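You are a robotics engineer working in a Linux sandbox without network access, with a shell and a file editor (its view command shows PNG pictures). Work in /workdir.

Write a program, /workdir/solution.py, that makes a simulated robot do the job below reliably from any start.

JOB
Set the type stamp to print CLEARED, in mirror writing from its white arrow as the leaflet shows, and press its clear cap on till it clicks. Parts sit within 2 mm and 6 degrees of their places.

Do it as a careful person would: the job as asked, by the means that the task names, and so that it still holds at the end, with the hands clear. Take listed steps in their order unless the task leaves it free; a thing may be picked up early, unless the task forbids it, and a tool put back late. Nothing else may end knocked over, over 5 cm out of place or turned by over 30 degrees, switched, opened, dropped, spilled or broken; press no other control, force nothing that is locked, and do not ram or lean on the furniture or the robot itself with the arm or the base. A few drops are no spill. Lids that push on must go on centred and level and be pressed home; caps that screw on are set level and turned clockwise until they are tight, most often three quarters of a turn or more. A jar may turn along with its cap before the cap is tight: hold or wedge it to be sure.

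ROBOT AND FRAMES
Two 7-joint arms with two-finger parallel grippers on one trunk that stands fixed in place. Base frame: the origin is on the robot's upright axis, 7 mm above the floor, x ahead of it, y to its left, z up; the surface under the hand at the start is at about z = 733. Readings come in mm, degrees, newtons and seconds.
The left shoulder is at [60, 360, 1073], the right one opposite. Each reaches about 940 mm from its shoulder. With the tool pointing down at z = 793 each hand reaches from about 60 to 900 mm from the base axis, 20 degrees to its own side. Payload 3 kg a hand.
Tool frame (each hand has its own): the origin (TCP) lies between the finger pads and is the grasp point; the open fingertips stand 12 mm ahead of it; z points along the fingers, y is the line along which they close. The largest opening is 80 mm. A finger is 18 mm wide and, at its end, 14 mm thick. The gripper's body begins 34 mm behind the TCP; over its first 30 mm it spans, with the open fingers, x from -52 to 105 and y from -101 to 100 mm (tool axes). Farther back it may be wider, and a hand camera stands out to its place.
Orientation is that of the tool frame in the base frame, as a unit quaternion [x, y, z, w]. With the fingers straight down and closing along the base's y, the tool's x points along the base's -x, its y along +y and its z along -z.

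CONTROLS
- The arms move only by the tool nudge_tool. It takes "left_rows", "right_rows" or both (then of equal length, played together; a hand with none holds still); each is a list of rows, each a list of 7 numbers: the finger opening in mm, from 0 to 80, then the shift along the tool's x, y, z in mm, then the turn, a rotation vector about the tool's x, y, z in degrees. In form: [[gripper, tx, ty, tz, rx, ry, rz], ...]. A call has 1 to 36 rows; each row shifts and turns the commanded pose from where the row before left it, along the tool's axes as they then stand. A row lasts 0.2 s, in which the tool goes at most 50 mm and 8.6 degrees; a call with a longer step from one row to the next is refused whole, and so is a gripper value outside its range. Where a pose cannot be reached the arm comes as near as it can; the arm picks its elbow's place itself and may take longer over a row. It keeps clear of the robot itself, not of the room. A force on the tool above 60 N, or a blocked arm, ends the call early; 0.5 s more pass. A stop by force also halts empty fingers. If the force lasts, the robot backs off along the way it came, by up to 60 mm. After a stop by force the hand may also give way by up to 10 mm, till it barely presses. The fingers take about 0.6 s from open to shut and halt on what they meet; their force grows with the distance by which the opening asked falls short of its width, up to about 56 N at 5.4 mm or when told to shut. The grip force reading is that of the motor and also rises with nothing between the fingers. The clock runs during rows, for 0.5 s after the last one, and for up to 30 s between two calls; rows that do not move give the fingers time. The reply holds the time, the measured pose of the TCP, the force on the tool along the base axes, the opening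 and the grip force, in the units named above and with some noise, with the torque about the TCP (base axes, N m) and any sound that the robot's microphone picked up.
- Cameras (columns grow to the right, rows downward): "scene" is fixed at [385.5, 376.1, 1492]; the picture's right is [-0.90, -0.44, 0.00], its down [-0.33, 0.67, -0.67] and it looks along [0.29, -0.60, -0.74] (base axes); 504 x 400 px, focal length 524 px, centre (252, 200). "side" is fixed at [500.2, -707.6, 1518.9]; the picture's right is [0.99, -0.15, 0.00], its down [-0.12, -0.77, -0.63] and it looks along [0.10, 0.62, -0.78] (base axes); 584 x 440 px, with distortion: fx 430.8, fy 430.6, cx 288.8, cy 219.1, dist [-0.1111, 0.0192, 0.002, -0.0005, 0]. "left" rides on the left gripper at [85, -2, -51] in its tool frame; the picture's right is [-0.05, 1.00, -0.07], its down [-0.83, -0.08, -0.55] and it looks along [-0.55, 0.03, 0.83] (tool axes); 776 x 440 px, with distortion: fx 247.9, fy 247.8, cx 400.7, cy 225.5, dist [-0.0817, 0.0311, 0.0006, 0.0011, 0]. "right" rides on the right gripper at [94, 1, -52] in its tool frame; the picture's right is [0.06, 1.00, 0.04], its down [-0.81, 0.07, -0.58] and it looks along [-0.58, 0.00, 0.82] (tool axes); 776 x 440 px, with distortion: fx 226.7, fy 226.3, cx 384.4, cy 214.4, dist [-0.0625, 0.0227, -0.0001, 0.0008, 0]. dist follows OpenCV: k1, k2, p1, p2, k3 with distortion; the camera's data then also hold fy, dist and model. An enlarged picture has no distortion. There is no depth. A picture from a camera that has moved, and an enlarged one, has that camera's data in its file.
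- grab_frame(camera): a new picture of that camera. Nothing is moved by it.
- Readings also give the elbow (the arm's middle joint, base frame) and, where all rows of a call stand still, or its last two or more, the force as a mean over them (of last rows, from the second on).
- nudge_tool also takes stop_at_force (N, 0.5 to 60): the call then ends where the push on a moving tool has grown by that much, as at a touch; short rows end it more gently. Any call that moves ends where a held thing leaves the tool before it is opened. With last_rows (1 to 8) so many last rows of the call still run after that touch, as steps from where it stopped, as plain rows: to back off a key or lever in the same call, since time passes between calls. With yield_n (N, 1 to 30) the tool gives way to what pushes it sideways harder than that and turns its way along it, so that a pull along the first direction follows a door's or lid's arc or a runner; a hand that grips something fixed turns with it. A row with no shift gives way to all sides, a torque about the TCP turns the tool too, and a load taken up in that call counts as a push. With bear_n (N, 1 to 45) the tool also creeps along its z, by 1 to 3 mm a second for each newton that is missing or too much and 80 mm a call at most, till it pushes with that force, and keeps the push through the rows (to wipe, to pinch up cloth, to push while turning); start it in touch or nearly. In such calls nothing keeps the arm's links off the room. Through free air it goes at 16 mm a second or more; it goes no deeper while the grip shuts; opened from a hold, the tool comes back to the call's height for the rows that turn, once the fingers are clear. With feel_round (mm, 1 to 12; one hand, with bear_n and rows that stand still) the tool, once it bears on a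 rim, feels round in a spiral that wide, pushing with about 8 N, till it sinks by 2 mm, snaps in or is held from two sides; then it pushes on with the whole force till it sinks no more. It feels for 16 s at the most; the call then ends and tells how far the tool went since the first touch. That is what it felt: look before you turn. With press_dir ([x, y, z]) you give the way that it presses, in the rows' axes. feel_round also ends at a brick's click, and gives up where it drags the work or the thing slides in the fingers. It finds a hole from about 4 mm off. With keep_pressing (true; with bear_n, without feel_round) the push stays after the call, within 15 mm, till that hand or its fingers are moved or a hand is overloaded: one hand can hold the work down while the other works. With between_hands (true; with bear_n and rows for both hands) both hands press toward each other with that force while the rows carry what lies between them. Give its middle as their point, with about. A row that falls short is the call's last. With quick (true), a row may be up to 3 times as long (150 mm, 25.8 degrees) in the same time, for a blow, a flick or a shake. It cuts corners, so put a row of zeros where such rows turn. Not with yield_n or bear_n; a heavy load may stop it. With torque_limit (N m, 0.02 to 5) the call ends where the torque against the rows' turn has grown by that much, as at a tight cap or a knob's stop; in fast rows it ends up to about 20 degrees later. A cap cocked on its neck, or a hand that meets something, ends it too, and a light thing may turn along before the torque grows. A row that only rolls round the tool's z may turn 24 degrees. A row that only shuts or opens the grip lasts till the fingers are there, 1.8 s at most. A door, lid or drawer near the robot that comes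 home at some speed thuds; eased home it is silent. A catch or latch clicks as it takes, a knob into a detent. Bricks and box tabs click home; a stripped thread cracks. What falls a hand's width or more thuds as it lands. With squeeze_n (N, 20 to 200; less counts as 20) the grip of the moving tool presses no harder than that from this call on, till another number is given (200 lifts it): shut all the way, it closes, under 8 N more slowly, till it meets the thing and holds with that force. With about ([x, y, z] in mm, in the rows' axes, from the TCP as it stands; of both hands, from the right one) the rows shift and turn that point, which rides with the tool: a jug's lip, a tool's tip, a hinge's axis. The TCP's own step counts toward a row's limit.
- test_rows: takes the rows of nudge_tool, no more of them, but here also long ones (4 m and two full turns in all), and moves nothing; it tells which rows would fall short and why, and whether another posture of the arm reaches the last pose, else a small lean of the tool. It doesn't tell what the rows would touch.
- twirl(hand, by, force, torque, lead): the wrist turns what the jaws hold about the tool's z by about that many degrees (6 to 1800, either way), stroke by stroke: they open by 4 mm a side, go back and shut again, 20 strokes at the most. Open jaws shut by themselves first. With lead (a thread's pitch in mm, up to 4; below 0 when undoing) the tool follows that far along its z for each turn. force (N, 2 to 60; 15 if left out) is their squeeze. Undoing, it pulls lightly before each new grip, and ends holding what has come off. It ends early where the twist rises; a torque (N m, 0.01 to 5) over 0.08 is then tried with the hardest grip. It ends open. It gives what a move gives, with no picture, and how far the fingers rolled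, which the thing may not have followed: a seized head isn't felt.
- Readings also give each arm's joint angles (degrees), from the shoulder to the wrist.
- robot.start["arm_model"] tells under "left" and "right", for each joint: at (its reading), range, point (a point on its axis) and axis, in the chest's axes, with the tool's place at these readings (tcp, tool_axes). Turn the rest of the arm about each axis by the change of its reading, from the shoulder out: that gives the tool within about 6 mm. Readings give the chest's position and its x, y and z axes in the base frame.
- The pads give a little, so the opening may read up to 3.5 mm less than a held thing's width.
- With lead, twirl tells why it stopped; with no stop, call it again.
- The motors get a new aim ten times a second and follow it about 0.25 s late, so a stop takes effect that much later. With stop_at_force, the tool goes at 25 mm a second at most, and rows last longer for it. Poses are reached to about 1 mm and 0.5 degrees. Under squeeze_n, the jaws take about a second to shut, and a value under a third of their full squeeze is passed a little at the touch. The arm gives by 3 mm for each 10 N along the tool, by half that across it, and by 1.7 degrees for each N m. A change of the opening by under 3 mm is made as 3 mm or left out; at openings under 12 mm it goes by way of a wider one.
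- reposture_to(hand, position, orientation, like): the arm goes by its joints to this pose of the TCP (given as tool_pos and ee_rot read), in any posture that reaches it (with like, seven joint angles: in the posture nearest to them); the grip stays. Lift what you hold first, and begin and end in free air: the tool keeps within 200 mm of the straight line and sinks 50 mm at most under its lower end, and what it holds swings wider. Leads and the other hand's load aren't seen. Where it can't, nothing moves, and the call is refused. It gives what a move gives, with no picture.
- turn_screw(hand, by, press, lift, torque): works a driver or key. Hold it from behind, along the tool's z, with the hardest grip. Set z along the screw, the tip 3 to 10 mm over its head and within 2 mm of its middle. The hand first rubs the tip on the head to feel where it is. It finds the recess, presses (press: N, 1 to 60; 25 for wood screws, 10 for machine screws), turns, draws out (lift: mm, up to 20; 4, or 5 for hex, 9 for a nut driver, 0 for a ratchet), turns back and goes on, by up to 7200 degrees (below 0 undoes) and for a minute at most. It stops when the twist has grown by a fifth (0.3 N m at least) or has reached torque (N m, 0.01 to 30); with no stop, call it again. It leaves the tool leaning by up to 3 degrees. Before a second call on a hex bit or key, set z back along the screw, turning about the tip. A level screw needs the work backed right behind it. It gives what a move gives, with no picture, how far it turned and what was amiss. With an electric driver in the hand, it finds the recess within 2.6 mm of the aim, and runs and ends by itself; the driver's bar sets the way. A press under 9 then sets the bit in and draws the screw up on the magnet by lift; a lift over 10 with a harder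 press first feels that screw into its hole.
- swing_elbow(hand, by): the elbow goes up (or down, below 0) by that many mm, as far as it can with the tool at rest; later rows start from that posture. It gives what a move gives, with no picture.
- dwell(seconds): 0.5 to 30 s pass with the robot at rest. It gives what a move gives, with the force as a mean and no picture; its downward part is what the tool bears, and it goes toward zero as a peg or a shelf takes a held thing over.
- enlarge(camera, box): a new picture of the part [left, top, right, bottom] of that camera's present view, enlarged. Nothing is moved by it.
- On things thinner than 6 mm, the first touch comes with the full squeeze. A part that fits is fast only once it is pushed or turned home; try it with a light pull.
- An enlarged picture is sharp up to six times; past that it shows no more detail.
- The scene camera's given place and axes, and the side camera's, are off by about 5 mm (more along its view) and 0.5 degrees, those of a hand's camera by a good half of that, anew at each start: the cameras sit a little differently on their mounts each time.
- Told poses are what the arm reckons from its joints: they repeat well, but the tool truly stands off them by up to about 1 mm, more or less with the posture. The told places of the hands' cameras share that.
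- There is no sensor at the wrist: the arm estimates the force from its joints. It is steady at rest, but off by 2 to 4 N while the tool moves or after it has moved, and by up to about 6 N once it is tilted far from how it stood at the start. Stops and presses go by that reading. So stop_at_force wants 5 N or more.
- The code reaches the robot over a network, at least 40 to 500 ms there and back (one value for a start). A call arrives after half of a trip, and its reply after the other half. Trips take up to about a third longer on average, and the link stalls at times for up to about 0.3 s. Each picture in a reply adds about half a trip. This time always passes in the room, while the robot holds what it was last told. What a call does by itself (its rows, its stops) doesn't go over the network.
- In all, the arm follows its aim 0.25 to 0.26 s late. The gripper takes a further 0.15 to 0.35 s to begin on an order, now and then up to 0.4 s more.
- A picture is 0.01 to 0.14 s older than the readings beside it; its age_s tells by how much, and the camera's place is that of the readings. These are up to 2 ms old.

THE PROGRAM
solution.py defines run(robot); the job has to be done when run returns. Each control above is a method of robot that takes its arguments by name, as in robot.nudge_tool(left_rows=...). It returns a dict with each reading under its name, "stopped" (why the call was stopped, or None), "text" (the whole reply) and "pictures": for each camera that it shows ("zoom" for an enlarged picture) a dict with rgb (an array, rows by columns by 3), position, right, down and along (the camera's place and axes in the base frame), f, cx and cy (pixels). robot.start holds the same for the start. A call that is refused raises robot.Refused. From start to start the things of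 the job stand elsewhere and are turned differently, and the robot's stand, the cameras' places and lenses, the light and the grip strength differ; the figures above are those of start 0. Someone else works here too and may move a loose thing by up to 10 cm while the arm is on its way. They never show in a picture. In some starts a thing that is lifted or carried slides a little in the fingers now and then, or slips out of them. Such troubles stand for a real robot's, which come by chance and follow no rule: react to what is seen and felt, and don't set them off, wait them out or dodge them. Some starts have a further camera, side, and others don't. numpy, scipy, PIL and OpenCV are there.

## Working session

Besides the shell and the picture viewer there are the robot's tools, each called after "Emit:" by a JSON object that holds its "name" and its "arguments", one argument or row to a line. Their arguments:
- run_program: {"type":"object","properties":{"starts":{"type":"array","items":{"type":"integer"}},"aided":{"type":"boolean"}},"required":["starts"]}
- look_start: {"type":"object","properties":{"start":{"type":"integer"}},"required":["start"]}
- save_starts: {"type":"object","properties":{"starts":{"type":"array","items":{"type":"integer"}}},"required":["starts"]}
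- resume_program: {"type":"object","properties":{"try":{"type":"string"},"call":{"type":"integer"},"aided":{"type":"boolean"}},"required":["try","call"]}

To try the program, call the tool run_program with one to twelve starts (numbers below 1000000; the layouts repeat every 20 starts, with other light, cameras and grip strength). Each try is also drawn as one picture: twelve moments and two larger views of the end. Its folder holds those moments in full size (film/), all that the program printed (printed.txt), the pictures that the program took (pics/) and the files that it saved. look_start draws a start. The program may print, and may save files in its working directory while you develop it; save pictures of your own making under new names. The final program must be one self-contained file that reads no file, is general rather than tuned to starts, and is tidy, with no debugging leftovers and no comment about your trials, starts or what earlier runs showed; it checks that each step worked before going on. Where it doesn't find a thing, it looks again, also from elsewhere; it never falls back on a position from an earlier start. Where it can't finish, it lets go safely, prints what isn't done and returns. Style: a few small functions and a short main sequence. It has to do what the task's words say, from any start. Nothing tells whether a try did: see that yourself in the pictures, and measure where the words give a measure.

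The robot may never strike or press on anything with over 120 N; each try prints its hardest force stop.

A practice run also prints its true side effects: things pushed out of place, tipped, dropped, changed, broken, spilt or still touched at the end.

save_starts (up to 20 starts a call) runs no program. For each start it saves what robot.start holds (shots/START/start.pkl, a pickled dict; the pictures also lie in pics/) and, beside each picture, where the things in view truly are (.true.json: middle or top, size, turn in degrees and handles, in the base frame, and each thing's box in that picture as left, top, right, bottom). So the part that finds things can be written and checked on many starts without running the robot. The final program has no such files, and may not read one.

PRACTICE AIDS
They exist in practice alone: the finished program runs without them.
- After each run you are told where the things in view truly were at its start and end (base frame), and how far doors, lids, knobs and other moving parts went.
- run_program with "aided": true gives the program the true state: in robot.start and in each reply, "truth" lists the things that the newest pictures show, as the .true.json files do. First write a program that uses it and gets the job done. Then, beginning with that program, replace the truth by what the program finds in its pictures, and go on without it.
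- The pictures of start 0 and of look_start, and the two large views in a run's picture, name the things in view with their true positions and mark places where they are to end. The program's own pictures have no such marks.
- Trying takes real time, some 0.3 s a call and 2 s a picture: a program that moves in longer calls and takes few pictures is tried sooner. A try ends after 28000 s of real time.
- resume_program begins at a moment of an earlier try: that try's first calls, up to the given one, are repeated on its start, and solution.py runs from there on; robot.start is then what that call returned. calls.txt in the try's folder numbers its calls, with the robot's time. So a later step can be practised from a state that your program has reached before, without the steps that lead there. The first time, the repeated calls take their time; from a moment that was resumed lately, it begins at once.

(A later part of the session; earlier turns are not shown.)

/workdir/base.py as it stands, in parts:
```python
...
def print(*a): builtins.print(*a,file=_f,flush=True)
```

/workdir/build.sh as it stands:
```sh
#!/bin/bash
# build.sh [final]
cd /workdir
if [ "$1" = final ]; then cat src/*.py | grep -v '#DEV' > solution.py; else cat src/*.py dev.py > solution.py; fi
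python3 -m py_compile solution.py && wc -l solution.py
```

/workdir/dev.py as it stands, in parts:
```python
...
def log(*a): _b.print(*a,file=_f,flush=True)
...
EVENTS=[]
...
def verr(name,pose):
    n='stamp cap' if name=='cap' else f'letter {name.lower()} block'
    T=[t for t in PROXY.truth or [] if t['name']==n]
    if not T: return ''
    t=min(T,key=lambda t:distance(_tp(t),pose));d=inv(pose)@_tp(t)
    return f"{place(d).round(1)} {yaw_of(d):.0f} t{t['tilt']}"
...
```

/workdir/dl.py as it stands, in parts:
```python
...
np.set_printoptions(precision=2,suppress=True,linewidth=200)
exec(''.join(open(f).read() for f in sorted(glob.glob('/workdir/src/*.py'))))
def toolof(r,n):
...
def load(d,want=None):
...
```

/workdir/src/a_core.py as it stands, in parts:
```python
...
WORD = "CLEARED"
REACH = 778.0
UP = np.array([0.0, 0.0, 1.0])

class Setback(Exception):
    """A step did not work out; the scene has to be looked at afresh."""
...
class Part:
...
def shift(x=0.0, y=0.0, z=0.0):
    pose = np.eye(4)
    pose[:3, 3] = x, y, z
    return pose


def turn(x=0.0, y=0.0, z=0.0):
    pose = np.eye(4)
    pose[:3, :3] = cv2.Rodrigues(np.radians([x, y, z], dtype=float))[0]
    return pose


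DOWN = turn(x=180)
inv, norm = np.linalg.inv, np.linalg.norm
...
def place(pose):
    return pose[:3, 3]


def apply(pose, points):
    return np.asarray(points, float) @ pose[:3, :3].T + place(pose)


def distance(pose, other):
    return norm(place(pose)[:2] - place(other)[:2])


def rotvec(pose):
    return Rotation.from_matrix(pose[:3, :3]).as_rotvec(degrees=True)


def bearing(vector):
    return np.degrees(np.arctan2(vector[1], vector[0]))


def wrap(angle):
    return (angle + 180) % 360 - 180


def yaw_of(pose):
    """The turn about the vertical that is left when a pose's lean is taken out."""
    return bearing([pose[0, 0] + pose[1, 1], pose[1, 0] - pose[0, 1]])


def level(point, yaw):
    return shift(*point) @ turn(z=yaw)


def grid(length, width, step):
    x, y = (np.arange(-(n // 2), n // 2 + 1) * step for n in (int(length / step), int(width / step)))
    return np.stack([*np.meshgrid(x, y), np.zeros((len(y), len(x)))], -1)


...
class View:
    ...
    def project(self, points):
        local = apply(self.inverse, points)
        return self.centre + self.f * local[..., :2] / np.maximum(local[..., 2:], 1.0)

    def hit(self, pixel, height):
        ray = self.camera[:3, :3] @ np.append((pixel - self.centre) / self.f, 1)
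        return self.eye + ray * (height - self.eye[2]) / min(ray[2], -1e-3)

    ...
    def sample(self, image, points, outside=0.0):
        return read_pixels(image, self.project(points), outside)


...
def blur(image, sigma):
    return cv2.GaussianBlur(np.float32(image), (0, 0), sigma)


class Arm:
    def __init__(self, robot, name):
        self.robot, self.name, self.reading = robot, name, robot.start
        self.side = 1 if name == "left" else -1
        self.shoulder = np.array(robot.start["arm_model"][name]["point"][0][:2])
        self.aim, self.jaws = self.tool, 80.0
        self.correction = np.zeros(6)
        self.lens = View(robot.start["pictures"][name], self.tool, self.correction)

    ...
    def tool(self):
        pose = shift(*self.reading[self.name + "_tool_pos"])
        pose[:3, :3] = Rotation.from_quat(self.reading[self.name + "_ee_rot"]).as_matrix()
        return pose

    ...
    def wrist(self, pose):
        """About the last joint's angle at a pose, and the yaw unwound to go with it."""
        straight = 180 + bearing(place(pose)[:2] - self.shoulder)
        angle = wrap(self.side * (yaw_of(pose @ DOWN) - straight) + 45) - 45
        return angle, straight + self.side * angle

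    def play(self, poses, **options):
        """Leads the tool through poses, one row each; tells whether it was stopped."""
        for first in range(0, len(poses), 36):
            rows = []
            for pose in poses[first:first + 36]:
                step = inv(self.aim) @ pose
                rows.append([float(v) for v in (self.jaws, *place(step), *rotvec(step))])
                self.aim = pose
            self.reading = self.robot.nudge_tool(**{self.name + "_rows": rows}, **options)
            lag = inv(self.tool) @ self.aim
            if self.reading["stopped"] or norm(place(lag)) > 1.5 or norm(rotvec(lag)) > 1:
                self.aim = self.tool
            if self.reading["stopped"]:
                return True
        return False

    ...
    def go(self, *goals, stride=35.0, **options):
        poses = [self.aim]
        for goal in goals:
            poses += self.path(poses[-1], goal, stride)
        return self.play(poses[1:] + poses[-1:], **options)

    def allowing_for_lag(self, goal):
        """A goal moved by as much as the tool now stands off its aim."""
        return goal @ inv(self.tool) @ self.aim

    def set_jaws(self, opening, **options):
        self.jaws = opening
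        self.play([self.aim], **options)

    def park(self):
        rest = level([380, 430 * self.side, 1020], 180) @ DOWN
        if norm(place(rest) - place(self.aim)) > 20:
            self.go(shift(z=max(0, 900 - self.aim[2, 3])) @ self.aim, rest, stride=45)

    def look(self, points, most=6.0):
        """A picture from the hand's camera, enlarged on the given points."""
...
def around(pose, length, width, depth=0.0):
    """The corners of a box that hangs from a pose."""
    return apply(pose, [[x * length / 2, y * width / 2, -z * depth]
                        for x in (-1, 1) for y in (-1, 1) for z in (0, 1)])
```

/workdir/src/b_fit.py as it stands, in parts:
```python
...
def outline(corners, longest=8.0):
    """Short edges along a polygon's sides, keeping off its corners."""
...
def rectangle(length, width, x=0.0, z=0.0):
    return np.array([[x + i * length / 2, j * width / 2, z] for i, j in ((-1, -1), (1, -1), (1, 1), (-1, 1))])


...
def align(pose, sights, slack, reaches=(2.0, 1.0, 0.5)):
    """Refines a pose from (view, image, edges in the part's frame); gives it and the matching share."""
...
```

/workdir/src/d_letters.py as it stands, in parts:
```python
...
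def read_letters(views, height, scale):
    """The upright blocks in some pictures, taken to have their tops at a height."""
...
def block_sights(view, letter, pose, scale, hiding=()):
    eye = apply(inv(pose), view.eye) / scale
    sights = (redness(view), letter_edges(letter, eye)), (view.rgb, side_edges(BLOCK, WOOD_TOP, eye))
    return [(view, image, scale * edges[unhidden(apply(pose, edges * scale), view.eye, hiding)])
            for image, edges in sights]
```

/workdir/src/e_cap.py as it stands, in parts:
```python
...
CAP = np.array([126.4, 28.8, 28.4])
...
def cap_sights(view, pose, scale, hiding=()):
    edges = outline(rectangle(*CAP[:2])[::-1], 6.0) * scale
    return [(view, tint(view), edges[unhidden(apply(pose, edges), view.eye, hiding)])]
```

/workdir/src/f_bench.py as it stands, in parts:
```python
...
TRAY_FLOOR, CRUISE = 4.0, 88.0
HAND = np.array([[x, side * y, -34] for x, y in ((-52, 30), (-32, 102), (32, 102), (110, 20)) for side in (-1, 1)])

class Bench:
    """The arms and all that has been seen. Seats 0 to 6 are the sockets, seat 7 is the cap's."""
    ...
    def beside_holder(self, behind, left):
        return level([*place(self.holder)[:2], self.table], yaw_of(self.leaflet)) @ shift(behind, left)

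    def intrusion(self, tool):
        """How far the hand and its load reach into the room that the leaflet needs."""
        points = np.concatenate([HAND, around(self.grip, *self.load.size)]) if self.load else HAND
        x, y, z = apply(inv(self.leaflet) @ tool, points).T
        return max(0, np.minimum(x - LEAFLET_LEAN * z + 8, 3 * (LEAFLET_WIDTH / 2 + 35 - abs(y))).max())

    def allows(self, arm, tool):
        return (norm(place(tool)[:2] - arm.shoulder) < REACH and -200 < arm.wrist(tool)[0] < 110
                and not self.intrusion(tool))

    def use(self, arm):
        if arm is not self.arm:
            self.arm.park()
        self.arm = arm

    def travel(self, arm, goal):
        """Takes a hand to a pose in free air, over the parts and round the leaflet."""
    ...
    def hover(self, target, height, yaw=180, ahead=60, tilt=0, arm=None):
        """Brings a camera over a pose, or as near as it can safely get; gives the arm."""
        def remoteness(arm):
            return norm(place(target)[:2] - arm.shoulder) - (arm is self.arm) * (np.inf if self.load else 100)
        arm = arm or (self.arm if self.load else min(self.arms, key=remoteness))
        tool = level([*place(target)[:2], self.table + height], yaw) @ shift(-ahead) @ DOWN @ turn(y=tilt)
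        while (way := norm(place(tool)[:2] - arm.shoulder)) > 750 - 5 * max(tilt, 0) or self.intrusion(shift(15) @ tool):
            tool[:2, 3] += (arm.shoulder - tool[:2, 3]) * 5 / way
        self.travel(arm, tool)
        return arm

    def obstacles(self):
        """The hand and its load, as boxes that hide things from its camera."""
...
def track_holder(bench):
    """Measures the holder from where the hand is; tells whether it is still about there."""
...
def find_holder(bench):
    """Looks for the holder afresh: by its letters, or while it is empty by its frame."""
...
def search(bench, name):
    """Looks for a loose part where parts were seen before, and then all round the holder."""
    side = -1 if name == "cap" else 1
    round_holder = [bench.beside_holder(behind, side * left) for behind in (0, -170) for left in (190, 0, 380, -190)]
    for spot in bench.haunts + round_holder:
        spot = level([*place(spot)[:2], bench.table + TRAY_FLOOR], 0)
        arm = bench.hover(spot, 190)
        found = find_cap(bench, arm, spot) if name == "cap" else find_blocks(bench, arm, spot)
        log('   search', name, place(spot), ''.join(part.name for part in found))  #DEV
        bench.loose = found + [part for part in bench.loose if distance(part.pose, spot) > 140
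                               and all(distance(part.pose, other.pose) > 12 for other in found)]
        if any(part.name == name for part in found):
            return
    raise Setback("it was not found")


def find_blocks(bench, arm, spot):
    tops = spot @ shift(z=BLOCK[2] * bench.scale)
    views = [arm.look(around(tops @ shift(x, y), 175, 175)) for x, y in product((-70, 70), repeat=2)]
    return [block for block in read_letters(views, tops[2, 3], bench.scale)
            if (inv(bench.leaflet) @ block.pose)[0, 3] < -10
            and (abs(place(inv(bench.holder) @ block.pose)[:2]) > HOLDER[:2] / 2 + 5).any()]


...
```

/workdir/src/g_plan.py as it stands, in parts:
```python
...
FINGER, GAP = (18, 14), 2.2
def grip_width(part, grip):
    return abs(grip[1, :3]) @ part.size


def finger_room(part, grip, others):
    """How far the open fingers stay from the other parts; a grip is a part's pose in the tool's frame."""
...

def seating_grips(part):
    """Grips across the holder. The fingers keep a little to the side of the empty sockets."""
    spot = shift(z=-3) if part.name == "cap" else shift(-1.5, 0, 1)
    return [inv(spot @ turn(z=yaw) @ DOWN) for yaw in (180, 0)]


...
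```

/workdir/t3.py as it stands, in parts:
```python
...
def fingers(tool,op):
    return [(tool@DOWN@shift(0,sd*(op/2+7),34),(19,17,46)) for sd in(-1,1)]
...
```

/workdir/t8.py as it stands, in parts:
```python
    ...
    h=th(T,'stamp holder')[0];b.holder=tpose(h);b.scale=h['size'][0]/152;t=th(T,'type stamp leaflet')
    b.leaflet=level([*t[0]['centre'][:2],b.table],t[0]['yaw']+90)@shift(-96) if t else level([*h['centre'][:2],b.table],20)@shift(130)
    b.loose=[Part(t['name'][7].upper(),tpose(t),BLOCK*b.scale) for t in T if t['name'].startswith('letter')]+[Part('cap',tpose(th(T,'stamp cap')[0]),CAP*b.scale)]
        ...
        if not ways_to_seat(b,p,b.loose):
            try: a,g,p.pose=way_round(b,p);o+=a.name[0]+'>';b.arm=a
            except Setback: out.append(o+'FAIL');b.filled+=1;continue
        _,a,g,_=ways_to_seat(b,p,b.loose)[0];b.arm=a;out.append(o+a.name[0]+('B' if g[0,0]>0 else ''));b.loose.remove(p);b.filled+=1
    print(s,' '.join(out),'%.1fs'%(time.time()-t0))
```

View /workdir/pics/m.png

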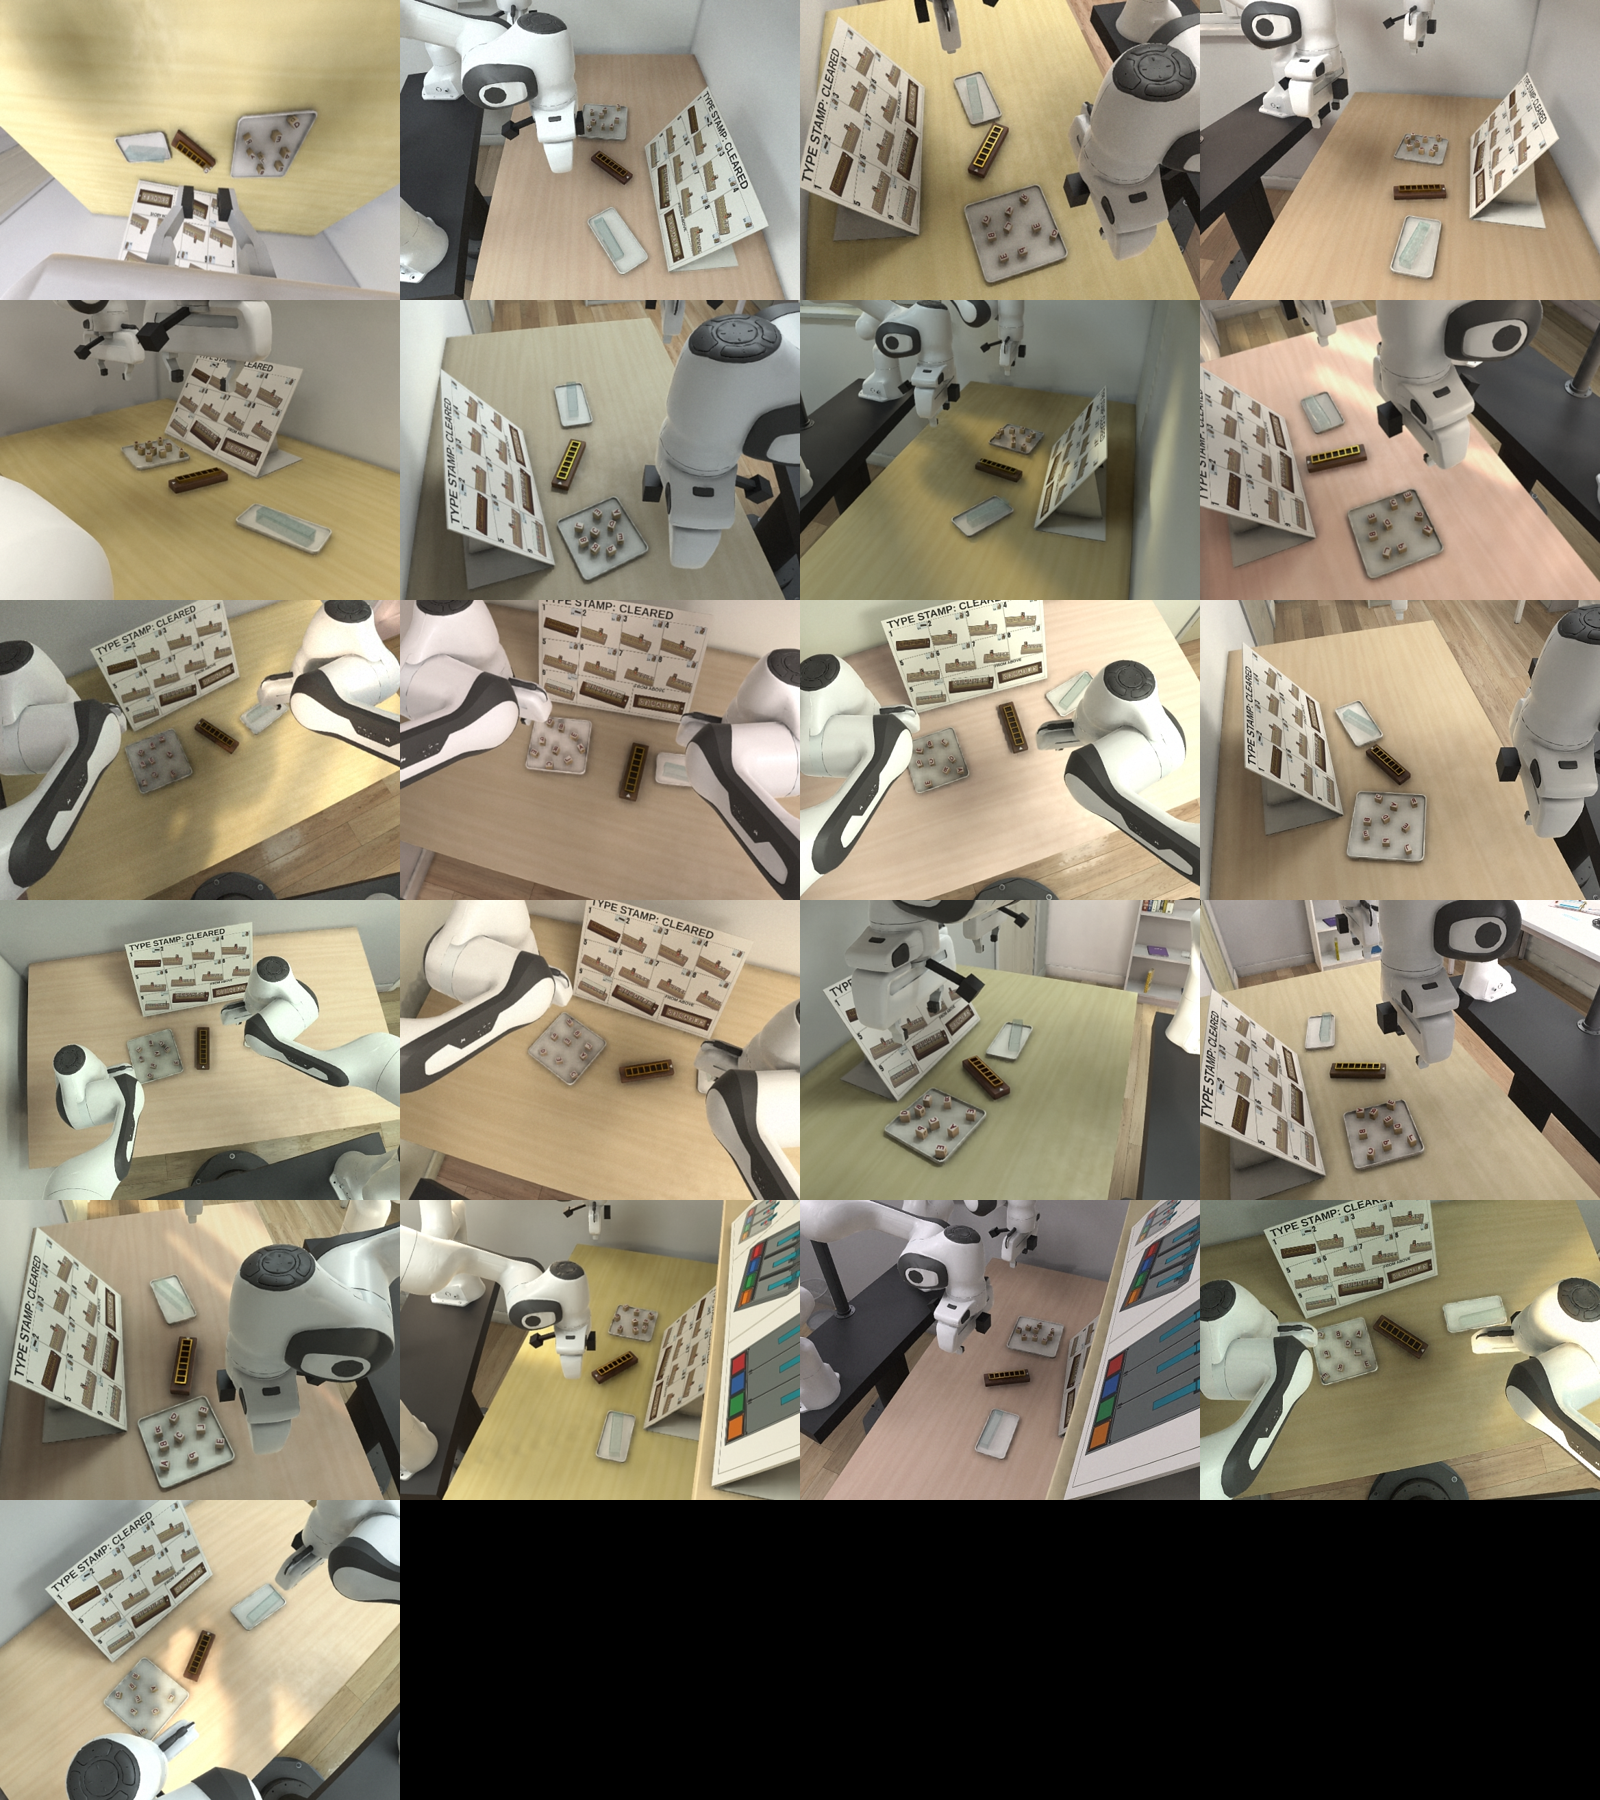

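```bash
cd /workdir && cp -r src src_v1 && python3 - <<'E'
import re
def sub(f,a,b,n=1):
    s=open('src/'+f).read()
    assert s.count(a)>=1,(f,a)
    open('src/'+f,'w').write(s.replace(a,b))
sub('a_core.py','REACH = 778.0\n','REACH = 697.0\n')
sub('a_core.py','''        self.shoulder = np.array(robot.start["arm_model"][name]["point"][0][:2])
        self.aim, self.jaws = self.tool, 80.0
''','''        self.shoulder = np.add(robot.start["chest position"], robot.start["arm_model"][name]["point"][0])
        self.aim, self.jaws, self.clicked = self.tool, 80.0, False
''')
sub('a_core.py','''        straight = 180 + bearing(place(pose)[:2] - self.shoulder)
        angle = wrap(self.side * (yaw_of(pose @ DOWN) - straight) + 45) - 45
        return angle, straight + self.side * angle
''','''        straight = 180 + bearing(place(pose) - self.shoulder)
        angle = wrap(self.side * (yaw_of(pose @ DOWN) - straight) + 45) - 45
        return angle, straight + self.side * angle

    def stretch(self, pose):
        """How far the wrist is from the shoulder at a pose."""
        x, y, z = apply(inv(pose), self.shoulder)
        return np.hypot(np.hypot(x, y) - 88, z + 207)
''')
sub('a_core.py','''            lag = inv(self.tool) @ self.aim
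''','''            self.clicked |= "snap" in str(self.reading.get("heard"))
            lag = inv(self.tool) @ self.aim
''')
sub('a_core.py','''    def allowing_for_lag(self, goal):
        """A goal moved by as much as the tool now stands off its aim."""
        return goal @ inv(self.tool) @ self.aim
''','''    def sink(self, height, stride=1.2, force=TOUCH):
        """Goes straight down to a height; tells whether the tool met something first."""
        return self.go(shift(z=height - self.tool[2, 3]) @ self.aim, stride=stride, stop_at_force=force)

    def rise(self, by):
        self.go(shift(z=by) @ self.aim, stride=10)

    def line_up(self, goal):
        """Sinks by up to 5 mm in small steps, until the tool, which sticks and slips, is right over a goal."""
        for gain in (0.8, 0.6, 0.6, 0.6, 0.6):
            miss, twist = apply(goal, 25 * UP) - apply(self.tool, 25 * UP), rotvec(inv(self.tool) @ goal)
            if norm(miss[:2]) < 0.33 and abs(twist).max() < 0.45:
                return
            pivot = self.aim @ shift(z=25) @ turn(*gain * twist) @ shift(z=-25)
            self.play([shift(*gain * miss[:2], -1) @ pivot])
''')
sub('a_core.py','REACH = 697.0\n','REACH, TOUCH, SQUEEZE = 697.0, 7.0, 40.0\n')
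sub('e_cap.py','''    edges = outline(rectangle(*CAP[:2])[::-1], 6.0) * scale
''','''    """The outline of the cap's top, and the foot of an end that faces the camera."""
    eye = apply(inv(pose), view.eye) / scale
    foot = outline(rectangle(*CAP[:2], z=-CAP[2])[::-1], 3.0)
    facing = (foot[:, :, 0] * np.sign(eye[0]) > CAP[0] / 2 - 0.1).all(1) & (abs(eye[0]) > CAP[0] / 2 + 10)
    edges = np.concatenate([outline(rectangle(*CAP[:2])[::-1], 6.0), foot[facing]]) * scale
''')
sub('e_cap.py','126.4','126.8')
sub('f_bench.py','((-52, 30), (-32, 102), (32, 102), (110, 20))','((-52, 30), (-26, 102), (26, 102), (110, 20))')
sub('f_bench.py','''        return (norm(place(tool)[:2] - arm.shoulder) < REACH and -200 < arm.wrist(tool)[0] < 110
                and not self.intrusion(tool))
''','''        return arm.stretch(tool) < REACH and -200 < arm.wrist(tool)[0] < 110 and not self.intrusion(tool)
''')
sub('f_bench.py','''            return norm(place(target)[:2] - arm.shoulder) - (arm is self.arm) * (np.inf if self.load else 100)
''','''            return norm(place(target) - arm.shoulder) - 100 * (arm is self.arm)
''')
sub('f_bench.py','''        while (way := norm(place(tool)[:2] - arm.shoulder)) > 750 - 5 * max(tilt, 0) or self.intrusion(shift(15) @ tool):
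            tool[:2, 3] += (arm.shoulder - tool[:2, 3]) * 5 / way
''','''        while arm.stretch(tool) > REACH - 30 or self.intrusion(shift(15) @ tool):
            tool[:2, 3] += (arm.shoulder - place(tool))[:2] / 150
''')
sub('f_bench.py','''def find_blocks(bench, arm, spot):
    tops = spot @ shift(z=BLOCK[2] * bench.scale)
    views = [arm.look(around(tops @ shift(x, y), 175, 175)) for x, y in product((-70, 70), repeat=2)]
    return [block for block in read_letters(views, tops[2, 3], bench.scale)
            if (inv(bench.leaflet) @ block.pose)[0, 3] < -10
            and (abs(place(inv(bench.holder) @ block.pose)[:2]) > HOLDER[:2] / 2 + 5).any()]
''','''def loose_blocks(bench, views, height):
    return [block for block in read_letters(views, height, bench.scale)
            if (inv(bench.leaflet) @ block.pose)[0, 3] < -10
            and (abs(place(inv(bench.holder) @ block.pose)[:2]) > HOLDER[:2] / 2 + 5).any()]


def find_blocks(bench, arm, spot):
    tops = spot @ shift(z=BLOCK[2] * bench.scale)
    views = [arm.look(around(tops @ shift(x, y), 175, 175)) for x, y in product((-70, 70), repeat=2)]
    return loose_blocks(bench, views, tops[2, 3])
''')
sub('f_bench.py','arm = bench.hover(spot, 190)','arm = bench.hover(spot, 190, ahead=80)')
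s=open('src/g_plan.py').read()
i=s.index('def seating_grips');
s=s[:i]+'''def squared(grip):
    """A grip once the closing fingers have turned the part's faces to their pads."""
    face = grip[:3, abs(grip[1, :3]).argmax()]
    grip = turn(*np.degrees(np.cross(face, [0, np.sign(face[1]), 0]))) @ grip
    return shift(y=-grip[1, 3]) @ grip


def lean(grip):
    return np.degrees(np.arccos(min(1, abs(grip[:3, :3]).max(1).min())))


def grip_at(part, yaw, offset, leaning):
    return inv(turn(z=yaw) @ shift(offset, 0, -3 if part.name == "cap" else 1) @ DOWN @ turn(*leaning))


def seating_grips(part):
    """Grips across the holder. On a block, the fingers keep a little to the side of the empty sockets."""
    aside = 0 if part.name == "cap" else 1.5
    return [grip_at(part, yaw, way * aside * (2.3 if tilt else 1), (0, tilt, 0))
            for yaw, way in ((180, 1), (0, -1)) for tilt in (0, -10, 10)]


def carrying_grips(part):
    tilts = [(0, 0, 0), (0, -12, 0), (0, 12, 0)]
    if part.name == "cap":
        choices = (0, 180), (0, -12, 12, -25, 25), tilts + [(-6, 0, 0), (6, 0, 0)]
    else:
        choices = (0, 90, 180, 270), (0, -3, 3, -6, 6), tilts + [(-8, 0, 0), (8, 0, 0), (0, 0, -15), (0, 0, 15)]
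    return [grip_at(part, *choice) for choice in product(*choices)]


def ways_to_seat(bench, part, others):
    """The ways to take a part straight to the next seat, as (cost, arm, grip, seat), the best first."""
    ways = []
    for arm, grip, yaw in product(bench.arms, seating_grips(part), (0, 180) if part.name == "cap" else (0,)):
        seat = bench.seat(bench.filled) @ turn(z=yaw)
        tools = part.pose @ inv(grip), bench.holder @ seat @ inv(grip)
        if all(bench.allows(arm, tool) for tool in tools) and (room := finger_room(part, grip, others)) > 1.5:
            strain = max(0, *(arm.stretch(tool) - REACH + 40 for tool in tools)) / 10
            ways.append((strain + lean(grip) + grip[0, 0] + (arm is not bench.arm) - room, arm, grip, seat))
    return sorted(ways, key=lambda way: way[0])


def free_spots(bench):
    """Places in front of the kit, those first where the table is seen to be bare."""
    front = bench.beside_holder(-190, 0)
    view = bench.hover(front, 200, ahead=100).look(around(front, 260, 460))
    spots = [bench.beside_holder(-ahead, left) for ahead in (170, 220) for left in (0, 70, -70, 140, -140)]

    def clutter(spot):
        plan = np.log(view.sample(view.rgb, apply(spot, grid(130, 130, 2.0))) + 10)
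        return abs(blur(plan, 1) - blur(plan, 3)).max()
    log('   clutter', np.array([clutter(spot) for spot in spots]))  #DEV
    return sorted((spot for spot in spots if all(distance(spot, part.pose) > 70 for part in bench.loose)),
                  key=lambda spot: max(clutter(spot), 0.08))


def way_round(bench, part):
    """An arm, a grip and a place on the table from which the part can then go straight to its seat."""
    rooms = [(finger_room(part, grip, bench.loose), grip) for grip in carrying_grips(part)]
    holds = [(abs(grip[0, 3]) / 4 + lean(grip) / 3 - room, arm, grip) for room, grip in rooms for arm in bench.arms
             if room > 0.3 and bench.allows(arm, part.pose @ inv(grip))]
    for spot, (_, arm, grip) in product(free_spots(bench), sorted(holds, key=lambda hold: hold[0])[:12]):
        for swing in sorted(range(-180, 180, 20), key=abs):
            rest = level(place(spot) + UP * part.size[2], yaw_of(part.pose) + swing)
            if bench.allows(arm, rest @ inv(squared(grip))) and all(
                    ways_to_seat(bench, Part(part.name, rest @ turn(z=error), part.size), []) for error in (-15, 0, 15)):
                return arm, grip, rest
    raise Setback("neither hand can get at it")
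'''
open('src/g_plan.py','w').write(s)
E
cat > src/h_moves.py <<'E'


# ---------------------------------------------------------------- handling parts

def match_part(bench, part, pose, views, slack, hiding=()):
    """Fits a part to pictures; the slack is along and about the axes of the tool, set upright."""
    frame = level(place(pose), yaw_of(bench.arm.tool @ DOWN))
    own, sights = inv(frame) @ pose, []
    for view in views:
        sights += (cap_sights(view, pose, bench.scale, hiding) if part.name == "cap"
                   else block_sights(view, part.name, pose, bench.scale, hiding))
    frame, share = align(frame, [(view, image, apply(own, edges)) for view, image, edges in sights], slack, (3, 1.5, 0.7))
    return frame @ own, share


def measure(bench, part, views):
    """Measures a part that stands on the table or in a tray."""
    matches = []
    for floor in (0, TRAY_FLOOR):
        pose = part.pose.copy()
        pose[:3, 3] = views[0].hit(views[0].project(place(pose)), bench.table + floor + part.size[2])
        slack = [3, 3, 1, 0.3, 2, 3] if part.name == "cap" else [3, 3, 0, 0, 0, 5]
        matches.append(match_part(bench, part, pose, views, slack))
    pose, share = max(matches, key=lambda match: match[1])
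    log('   measure', '%.2f %.2f' % (matches[0][1], matches[1][1]), place(inv(part.pose) @ pose), rotvec(inv(part.pose) @ pose), 'true', verr(part.name, pose))  #DEV
    if share < 0.6:
        raise Setback("it is no longer where it was seen")
    part.pose = pose


def read_again(bench, block, grip, view):
    """Makes sure of a block's letter, and that its neighbours leave room for the fingers."""
    seen = loose_blocks(bench, [view], block.pose[2, 3])
    same = [other for other in seen if other.name == block.name and distance(other.pose, block.pose) < 8
            and abs(yaw_of(inv(other.pose) @ block.pose)) < 20]
    if not same:
        raise Setback("it is no longer where it was seen")
    block.pose = same[0].pose
    newcomers = [other for other in seen if all(distance(other.pose, known.pose) > 8 for known in bench.loose)]
    if finger_room(block, grip, newcomers) < 0.3:
        raise Setback("there is no room for the fingers")


def pick(bench, arm, part, grip):
    """Looks at a part from close by, and grips it."""
    bench.use(arm)
    arm.jaws = grip_width(part, grip) + (14 if part.name == "cap" else 2 * GAP)
    bench.travel(arm, shift(z=70) @ part.pose @ inv(grip))
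    views = [arm.look(around(part.pose, *part.size + (70, 70, 0)))]
    if part.name != "cap":
        read_again(bench, part, grip, views[0])
    measure(bench, part, views)
    arm.go(shift(z=20) @ part.pose @ inv(grip), stride=15)
    measure(bench, part, views + [arm.look(around(part.pose, *part.size + (25, 25, 0)))])
    goal = part.pose @ inv(grip)
    arm.line_up(goal)
    if arm.sink(goal[2, 3], stride=2):
        raise Setback("the fingers met something")
    arm.set_jaws(0, squeeze_n=SQUEEZE)
    width = grip_width(part, squared(grip))
    if abs(arm.opening + 1 - width) > 2.5:
        arm.set_jaws(max(arm.opening, width) + 2 * GAP)
        raise Setback("the fingers did not get it")
    bench.load, bench.grip = part, squared(inv(arm.tool) @ part.pose)
    bench.loose.remove(part)
    check_grip(bench, resting=True)


def check_grip(bench, resting=False):
    """Measures how the load sits in the fingers.

    One picture hardly tells a block's slide along the tool from one across it: in the air the
    slide is taken to be downward, while for a part that rests on something the height is known.
    """
    arm, part = bench.arm, bench.load
    view = arm.look(around(arm.tool @ bench.grip, *part.size + (16, 16, 6)))
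    if part.name == "cap":
        slack = [3, 0.5, 0.2, 0.2, 1, 1] if resting else [3, 0.5, 2, 0.2, 3, 1]
        slides = [shift(), shift(5), shift(-5), shift(z=5), turn(y=6), turn(y=-6)]
    elif resting:
        slack, slides = [3, 0.3, 0, 0.1, 0.1, 0.3], [shift(), shift(4), shift(-4)]
    else:
        slack, slides = [0, 0.3, 3, 0.1, 0.1, 0.3], [shift(), shift(z=3), shift(z=6), shift(z=-3)]
    for slide in slides:
        found, share = match_part(bench, part, arm.tool @ slide @ bench.grip, [view], slack, bench.obstacles()[:5])
        log('   grip', int(resting), '%.2f' % share, place(inv(arm.tool) @ found) - place(bench.grip), rotvec(inv(arm.tool) @ found @ inv(bench.grip)), 'true', verr(part.name, found))  #DEV
        if share > 0.6:
            bench.grip = inv(arm.tool) @ found
            return
    raise Setback("it does not sit well in the fingers")


def let_go(bench):
    bench.load = None
    bench.arm.set_jaws(bench.arm.opening + 7)
    bench.arm.rise(60)


def put_down(bench, rest):
    arm, part = bench.arm, bench.load
    bench.travel(arm, shift(z=60) @ rest @ inv(bench.grip))
    with suppress(Setback):
        check_grip(bench)
    height = (rest @ inv(bench.grip))[2, 3]
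    if not arm.sink(height + 10, stride=4):
        arm.sink(height - 6)
    let_go(bench)
    part.pose = rest
    bench.loose.append(part)


def lower_into(bench, seat):
    """Lowers the load into its seat; where it meets the rim, measures again and tries a little to either side."""
    arm, depth = bench.arm, DEPTH * bench.scale

    def above(height, along=0.0):
        return bench.holder @ shift(along, 0, height) @ seat @ inv(bench.grip)

    for along in (0, 0, 0, 0.6, -0.6, 1.2, -1.2, 1.8, -1.8):
        if not bench.allows(arm, above(0), leeway=5):
            raise Setback("the holder has moved")
        bench.travel(arm, above(45))
        if not track_holder(bench):
            find_holder(bench)
            continue
        check_grip(bench)
        if arm.go(above(40, along), above(depth + 7, along), stride=3, stop_at_force=TOUCH) or not track_holder(bench):
            continue
        arm.line_up(above(depth, along))
        log('   lined', place(inv(above(0)) @ arm.tool))  #DEV
        arm.sink(above(-4)[2, 3])
        log('  lowered', along, place(inv(bench.holder @ seat) @ arm.tool @ bench.grip), rotvec(inv(bench.holder @ seat) @ arm.tool @ bench.grip), arm.reading[arm.name + '_ft_force'], 'call', len(PROXY.calls))  #DEV
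        if arm.tool[2, 3] < above(0.4 * depth)[2, 3]:
            return
        EVENTS.append('rim ' + bench.load.name)  #DEV
    raise Setback("it does not go into its seat")


def seated_height(bench, part, seat):
    """How far above its seat a part is seen to stand."""
    if not track_holder(bench):
        find_holder(bench)
    pose = bench.holder @ seat
    view = bench.arm.look(around(pose, *part.size + (25, 25, 0)))
    hiding = [(bench.holder @ shift(z=(BLOCK[2] - DEPTH - WOOD_TOP) * bench.scale), HOLDER)]
    found, share = max((match_part(bench, part, shift(z=z) @ pose, [view], [0.1, 0.5, 3, 0, 0, 1], hiding)
                        for z in (0, 4, 8)), key=lambda match: match[1])
    log('  seated', part.name, '%.2f' % share, place(inv(pose) @ found), 'true', verr(part.name, pose))  #DEV
    if share < 0.6:
        raise Setback("it is not in its seat")
    return found[2, 3] - pose[2, 3]


def press(bench, seat, forces):
    """Presses on the middle of a seated part with the shut fingers, harder and harder until it clicks."""
    arm = bench.arm
    top = bench.holder @ seat @ inv(shift(*-place(bench.grip)) @ bench.grip)
    arm.jaws = 0.0
    bench.travel(arm, shift(z=50) @ top)
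    arm.sink(top[2, 3] + 32, stride=5)
    arm.line_up(top)
    arm.sink(top[2, 3] + 6)
    for force in forces:
        arm.play([arm.aim] * 8, bear_n=force)
        log('  press', force, place(inv(top) @ arm.tool), arm.reading[arm.name + '_ft_force'], arm.clicked)  #DEV
        if arm.clicked:
            break
    arm.rise(60)
    arm.set_jaws(50)


# ---------------------------------------------------------------- the job

def bring(bench, name):
    """Takes a part to the next seat, by way of the table if need be."""
    if not any(part.name == name for part in bench.loose):
        search(bench, name)
    parts = [part for part in bench.loose if part.name == name]
    part = min(parts, key=lambda part: min([way[0] for way in ways_to_seat(bench, part, bench.loose)] + [99]))
    bench.haunts = [part.pose]
    if not ways_to_seat(bench, part, bench.loose):
        arm, grip, rest = way_round(bench, part)
        log(' relay', name, arm.name, 'lean %.0f' % lean(grip), place(rest), yaw_of(rest)); EVENTS.append('relay ' + name)  #DEV
        pick(bench, arm, part, grip)
        put_down(bench, rest)
    _, arm, grip, seat = ways_to_seat(bench, part, bench.loose)[0]
    log(' direct', name, arm.name, '%.0f lean %.0f' % (grip[0, 0], lean(grip)), 'call', len(PROXY.calls))  #DEV
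    pick(bench, arm, part, grip)
    arm.clicked = False
    lower_into(bench, seat)
    let_go(bench)
    return part, seat


def set_letter(bench, letter):
    block, seat = bring(bench, letter)
    if seated_height(bench, block, seat) > 1.2:
        press(bench, seat, [12])
        if seated_height(bench, block, seat) > 1.8:
            raise Setback("it does not go down into its socket")
    bench.filled += 1


def put_cap_on(bench):
    cap, seat = bring(bench, "cap")
    if seated_height(bench, cap, seat) > 5.5:
        raise Setback("it rests on the frame")
    for _ in range(3):
        press(bench, seat, [15, 25, 35, 45, 45])
        if seated_height(bench, cap, seat) < 2 and bench.arm.clicked:
            return
    raise Setback("it did not click")


def recover(bench):
    """Frees the hand after a setback and forgets what may have moved."""
    bench.haunts.append(bench.arm.tool)
    bench.loose = []
    bench.arm.play([bench.arm.aim] * 5)
    if bench.load and bench.arm.opening > 8:
        yaw = yaw_of(turn(z=180) @ DOWN @ bench.grip)
        put_down(bench, level(place(free_spots(bench)[0]) + UP * bench.load.size[2], yaw))
    bench.load = None


def achieve(bench, task, step, *arguments):
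    for _ in range(4):
        try:
            return step(bench, *arguments)
        except Setback as setback:
            trouble = f"{task}: {setback}"
            log('SETBACK', trouble, 'call', len(PROXY.calls)); EVENTS.append(f'{trouble} @{len(PROXY.calls)}')  #DEV
        recover(bench)
    raise Setback(trouble)


def run(robot):
    bench = Bench(robot)
    try:
        for arm in bench.arms:
            achieve(bench, "finding the kit", take_bearings, arm)
        for letter in WORD:
            achieve(bench, f"setting {letter}", set_letter, letter)
        bench.haunts = []
        achieve(bench, "putting the cap on", put_cap_on)
    except Setback as setback:
        print(f"Not done: {setback}.")
    bench.arm.park()
E
python3 - <<'E'
def sub(f,a,b,n=1):
    s=open('/workdir/src/'+f).read()
    assert s.count(a)>=1,(f,a)
    open('/workdir/src/'+f,'w').write(s.replace(a,b))
sub('f_bench.py','''    def allows(self, arm, tool):
        return arm.stretch(tool) < REACH and -200 < arm.wrist(tool)[0] < 110 and not self.intrusion(tool)
''','''    def allows(self, arm, tool, leeway=0):
        return max(arm.stretch(tool) - REACH, abs(arm.wrist(tool)[0] + 45) - 155, self.intrusion(tool)) <= leeway
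''')
import pickle
print([k for k in pickle.load(open('/workdir/shots/0/start.pkl','rb'))])
E
cat > ed.py <<'E'
def sub(f,a,b):
    s=open('/workdir/src/'+f).read()
    assert s.count(a)==1,(f,s.count(a),a)
    open('/workdir/src/'+f,'w').write(s.replace(a,b))
E
sed -i "s/else level(\[\*h\['centre'\]\[:2\],b.table\],20)@shift(130)/else level([*h['centre'][:2],b.table],10)@shift(150)/; s/o+=a.name\[0\]+'>'/o+=a.name[0]+('%.0f'%lean(g) if lean(g)>1 else '')+'>'/; s/('B' if g\[0,0\]>0 else '')/('B' if g[0,0]>0 else '')+('%.0f'%lean(g) if lean(g)>1 else '')/" t8.py; ./build.sh; python3 t8.py
```

```text
['stopped', 'text', 't', 'left_tool_pos', 'left_ee_rot', 'left_ft_force', 'left_torque', 'left_opening', 'left_finger_force', 'left_joint angles', 'left_elbow', 'right_tool_pos', 'right_ee_rot', 'right_ft_force', 'right_torque', 'right_opening', 'right_finger_force', 'right_joint angles', 'right_elbow', 'chest position', 'chest axes', 'pictures', 'arm_model']
1147 solution.py
0 C:r L:r E:rB A:r R:r E:l D:l cap:r 0.1s
1 C:l L:l10 E:r A:r R:r E:lB D:l cap:r 0.1s
2 C:r10 L:l10 E:l A:l R:l E:l D:l cap:r 0.1s
3 C:l>l L:l E:l A:l R:lB E:l>r D:l10 cap:r 0.2s
4 C:l L:l E:l A:l>l R:lB E:l>l D:l cap:r>lB 0.2s
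5 C:r>r L:l E:l A:r R:r E:r10 D:r cap:rB 0.1s
6 C:r L:l10 E:r A:r R:r E:r D:r cap:r 0.1s
7 C:l L:l E:r A:l R:l E:lB D:l cap:r 0.1s
8 C:l L:l E:l A:l R:l E:l D:l>l cap:r 0.1s
9 C:l L:lB E:l A:r R:r>r E:l>r D:r10 cap:r10 0.1s
10 C:l L:l E:l A:l R:l E:lB D:lB cap:r 0.1s
11 C:l>l L:l E:l A:l>l R:l E:l D:l cap:r 0.2s
12 C:l L:l E:l A:l R:l>l E:l D:l cap:r 0.1s
13 C:l>l L:l8>l E:l A:l R:l E:l D:l>r cap:r 0.2s
14 C:l L:l E:l A:r>r R:r E:r D:rB cap:r 0.1s
15 C:l L:l E:l A:l R:l>l E:l D:l cap:r 0.1s
16 C:l8>l L:l E:l A:lB R:l E:l>l D:l cap:r 0.2s
17 C:l>l L:l>l E:l A:r R:l E:l15>l D:lB cap:r 0.2s
18 C:l L:l E:l A:l R:l E:lB D:l cap:r 0.1s
19 C:l L:r E:l A:l R:l15>r E:l D:l cap:r 0.1s
```

```bash
cd /workdir && python3 - <<'E'
from ed import sub
sub('h_moves.py','arm.play([arm.aim] * 8, bear_n=force)','arm.play([arm.aim] * 8, bear_n=force, press_dir=(-top[2, :3]).tolist())')
E
./build.sh
```

```text
1147 solution.py
```

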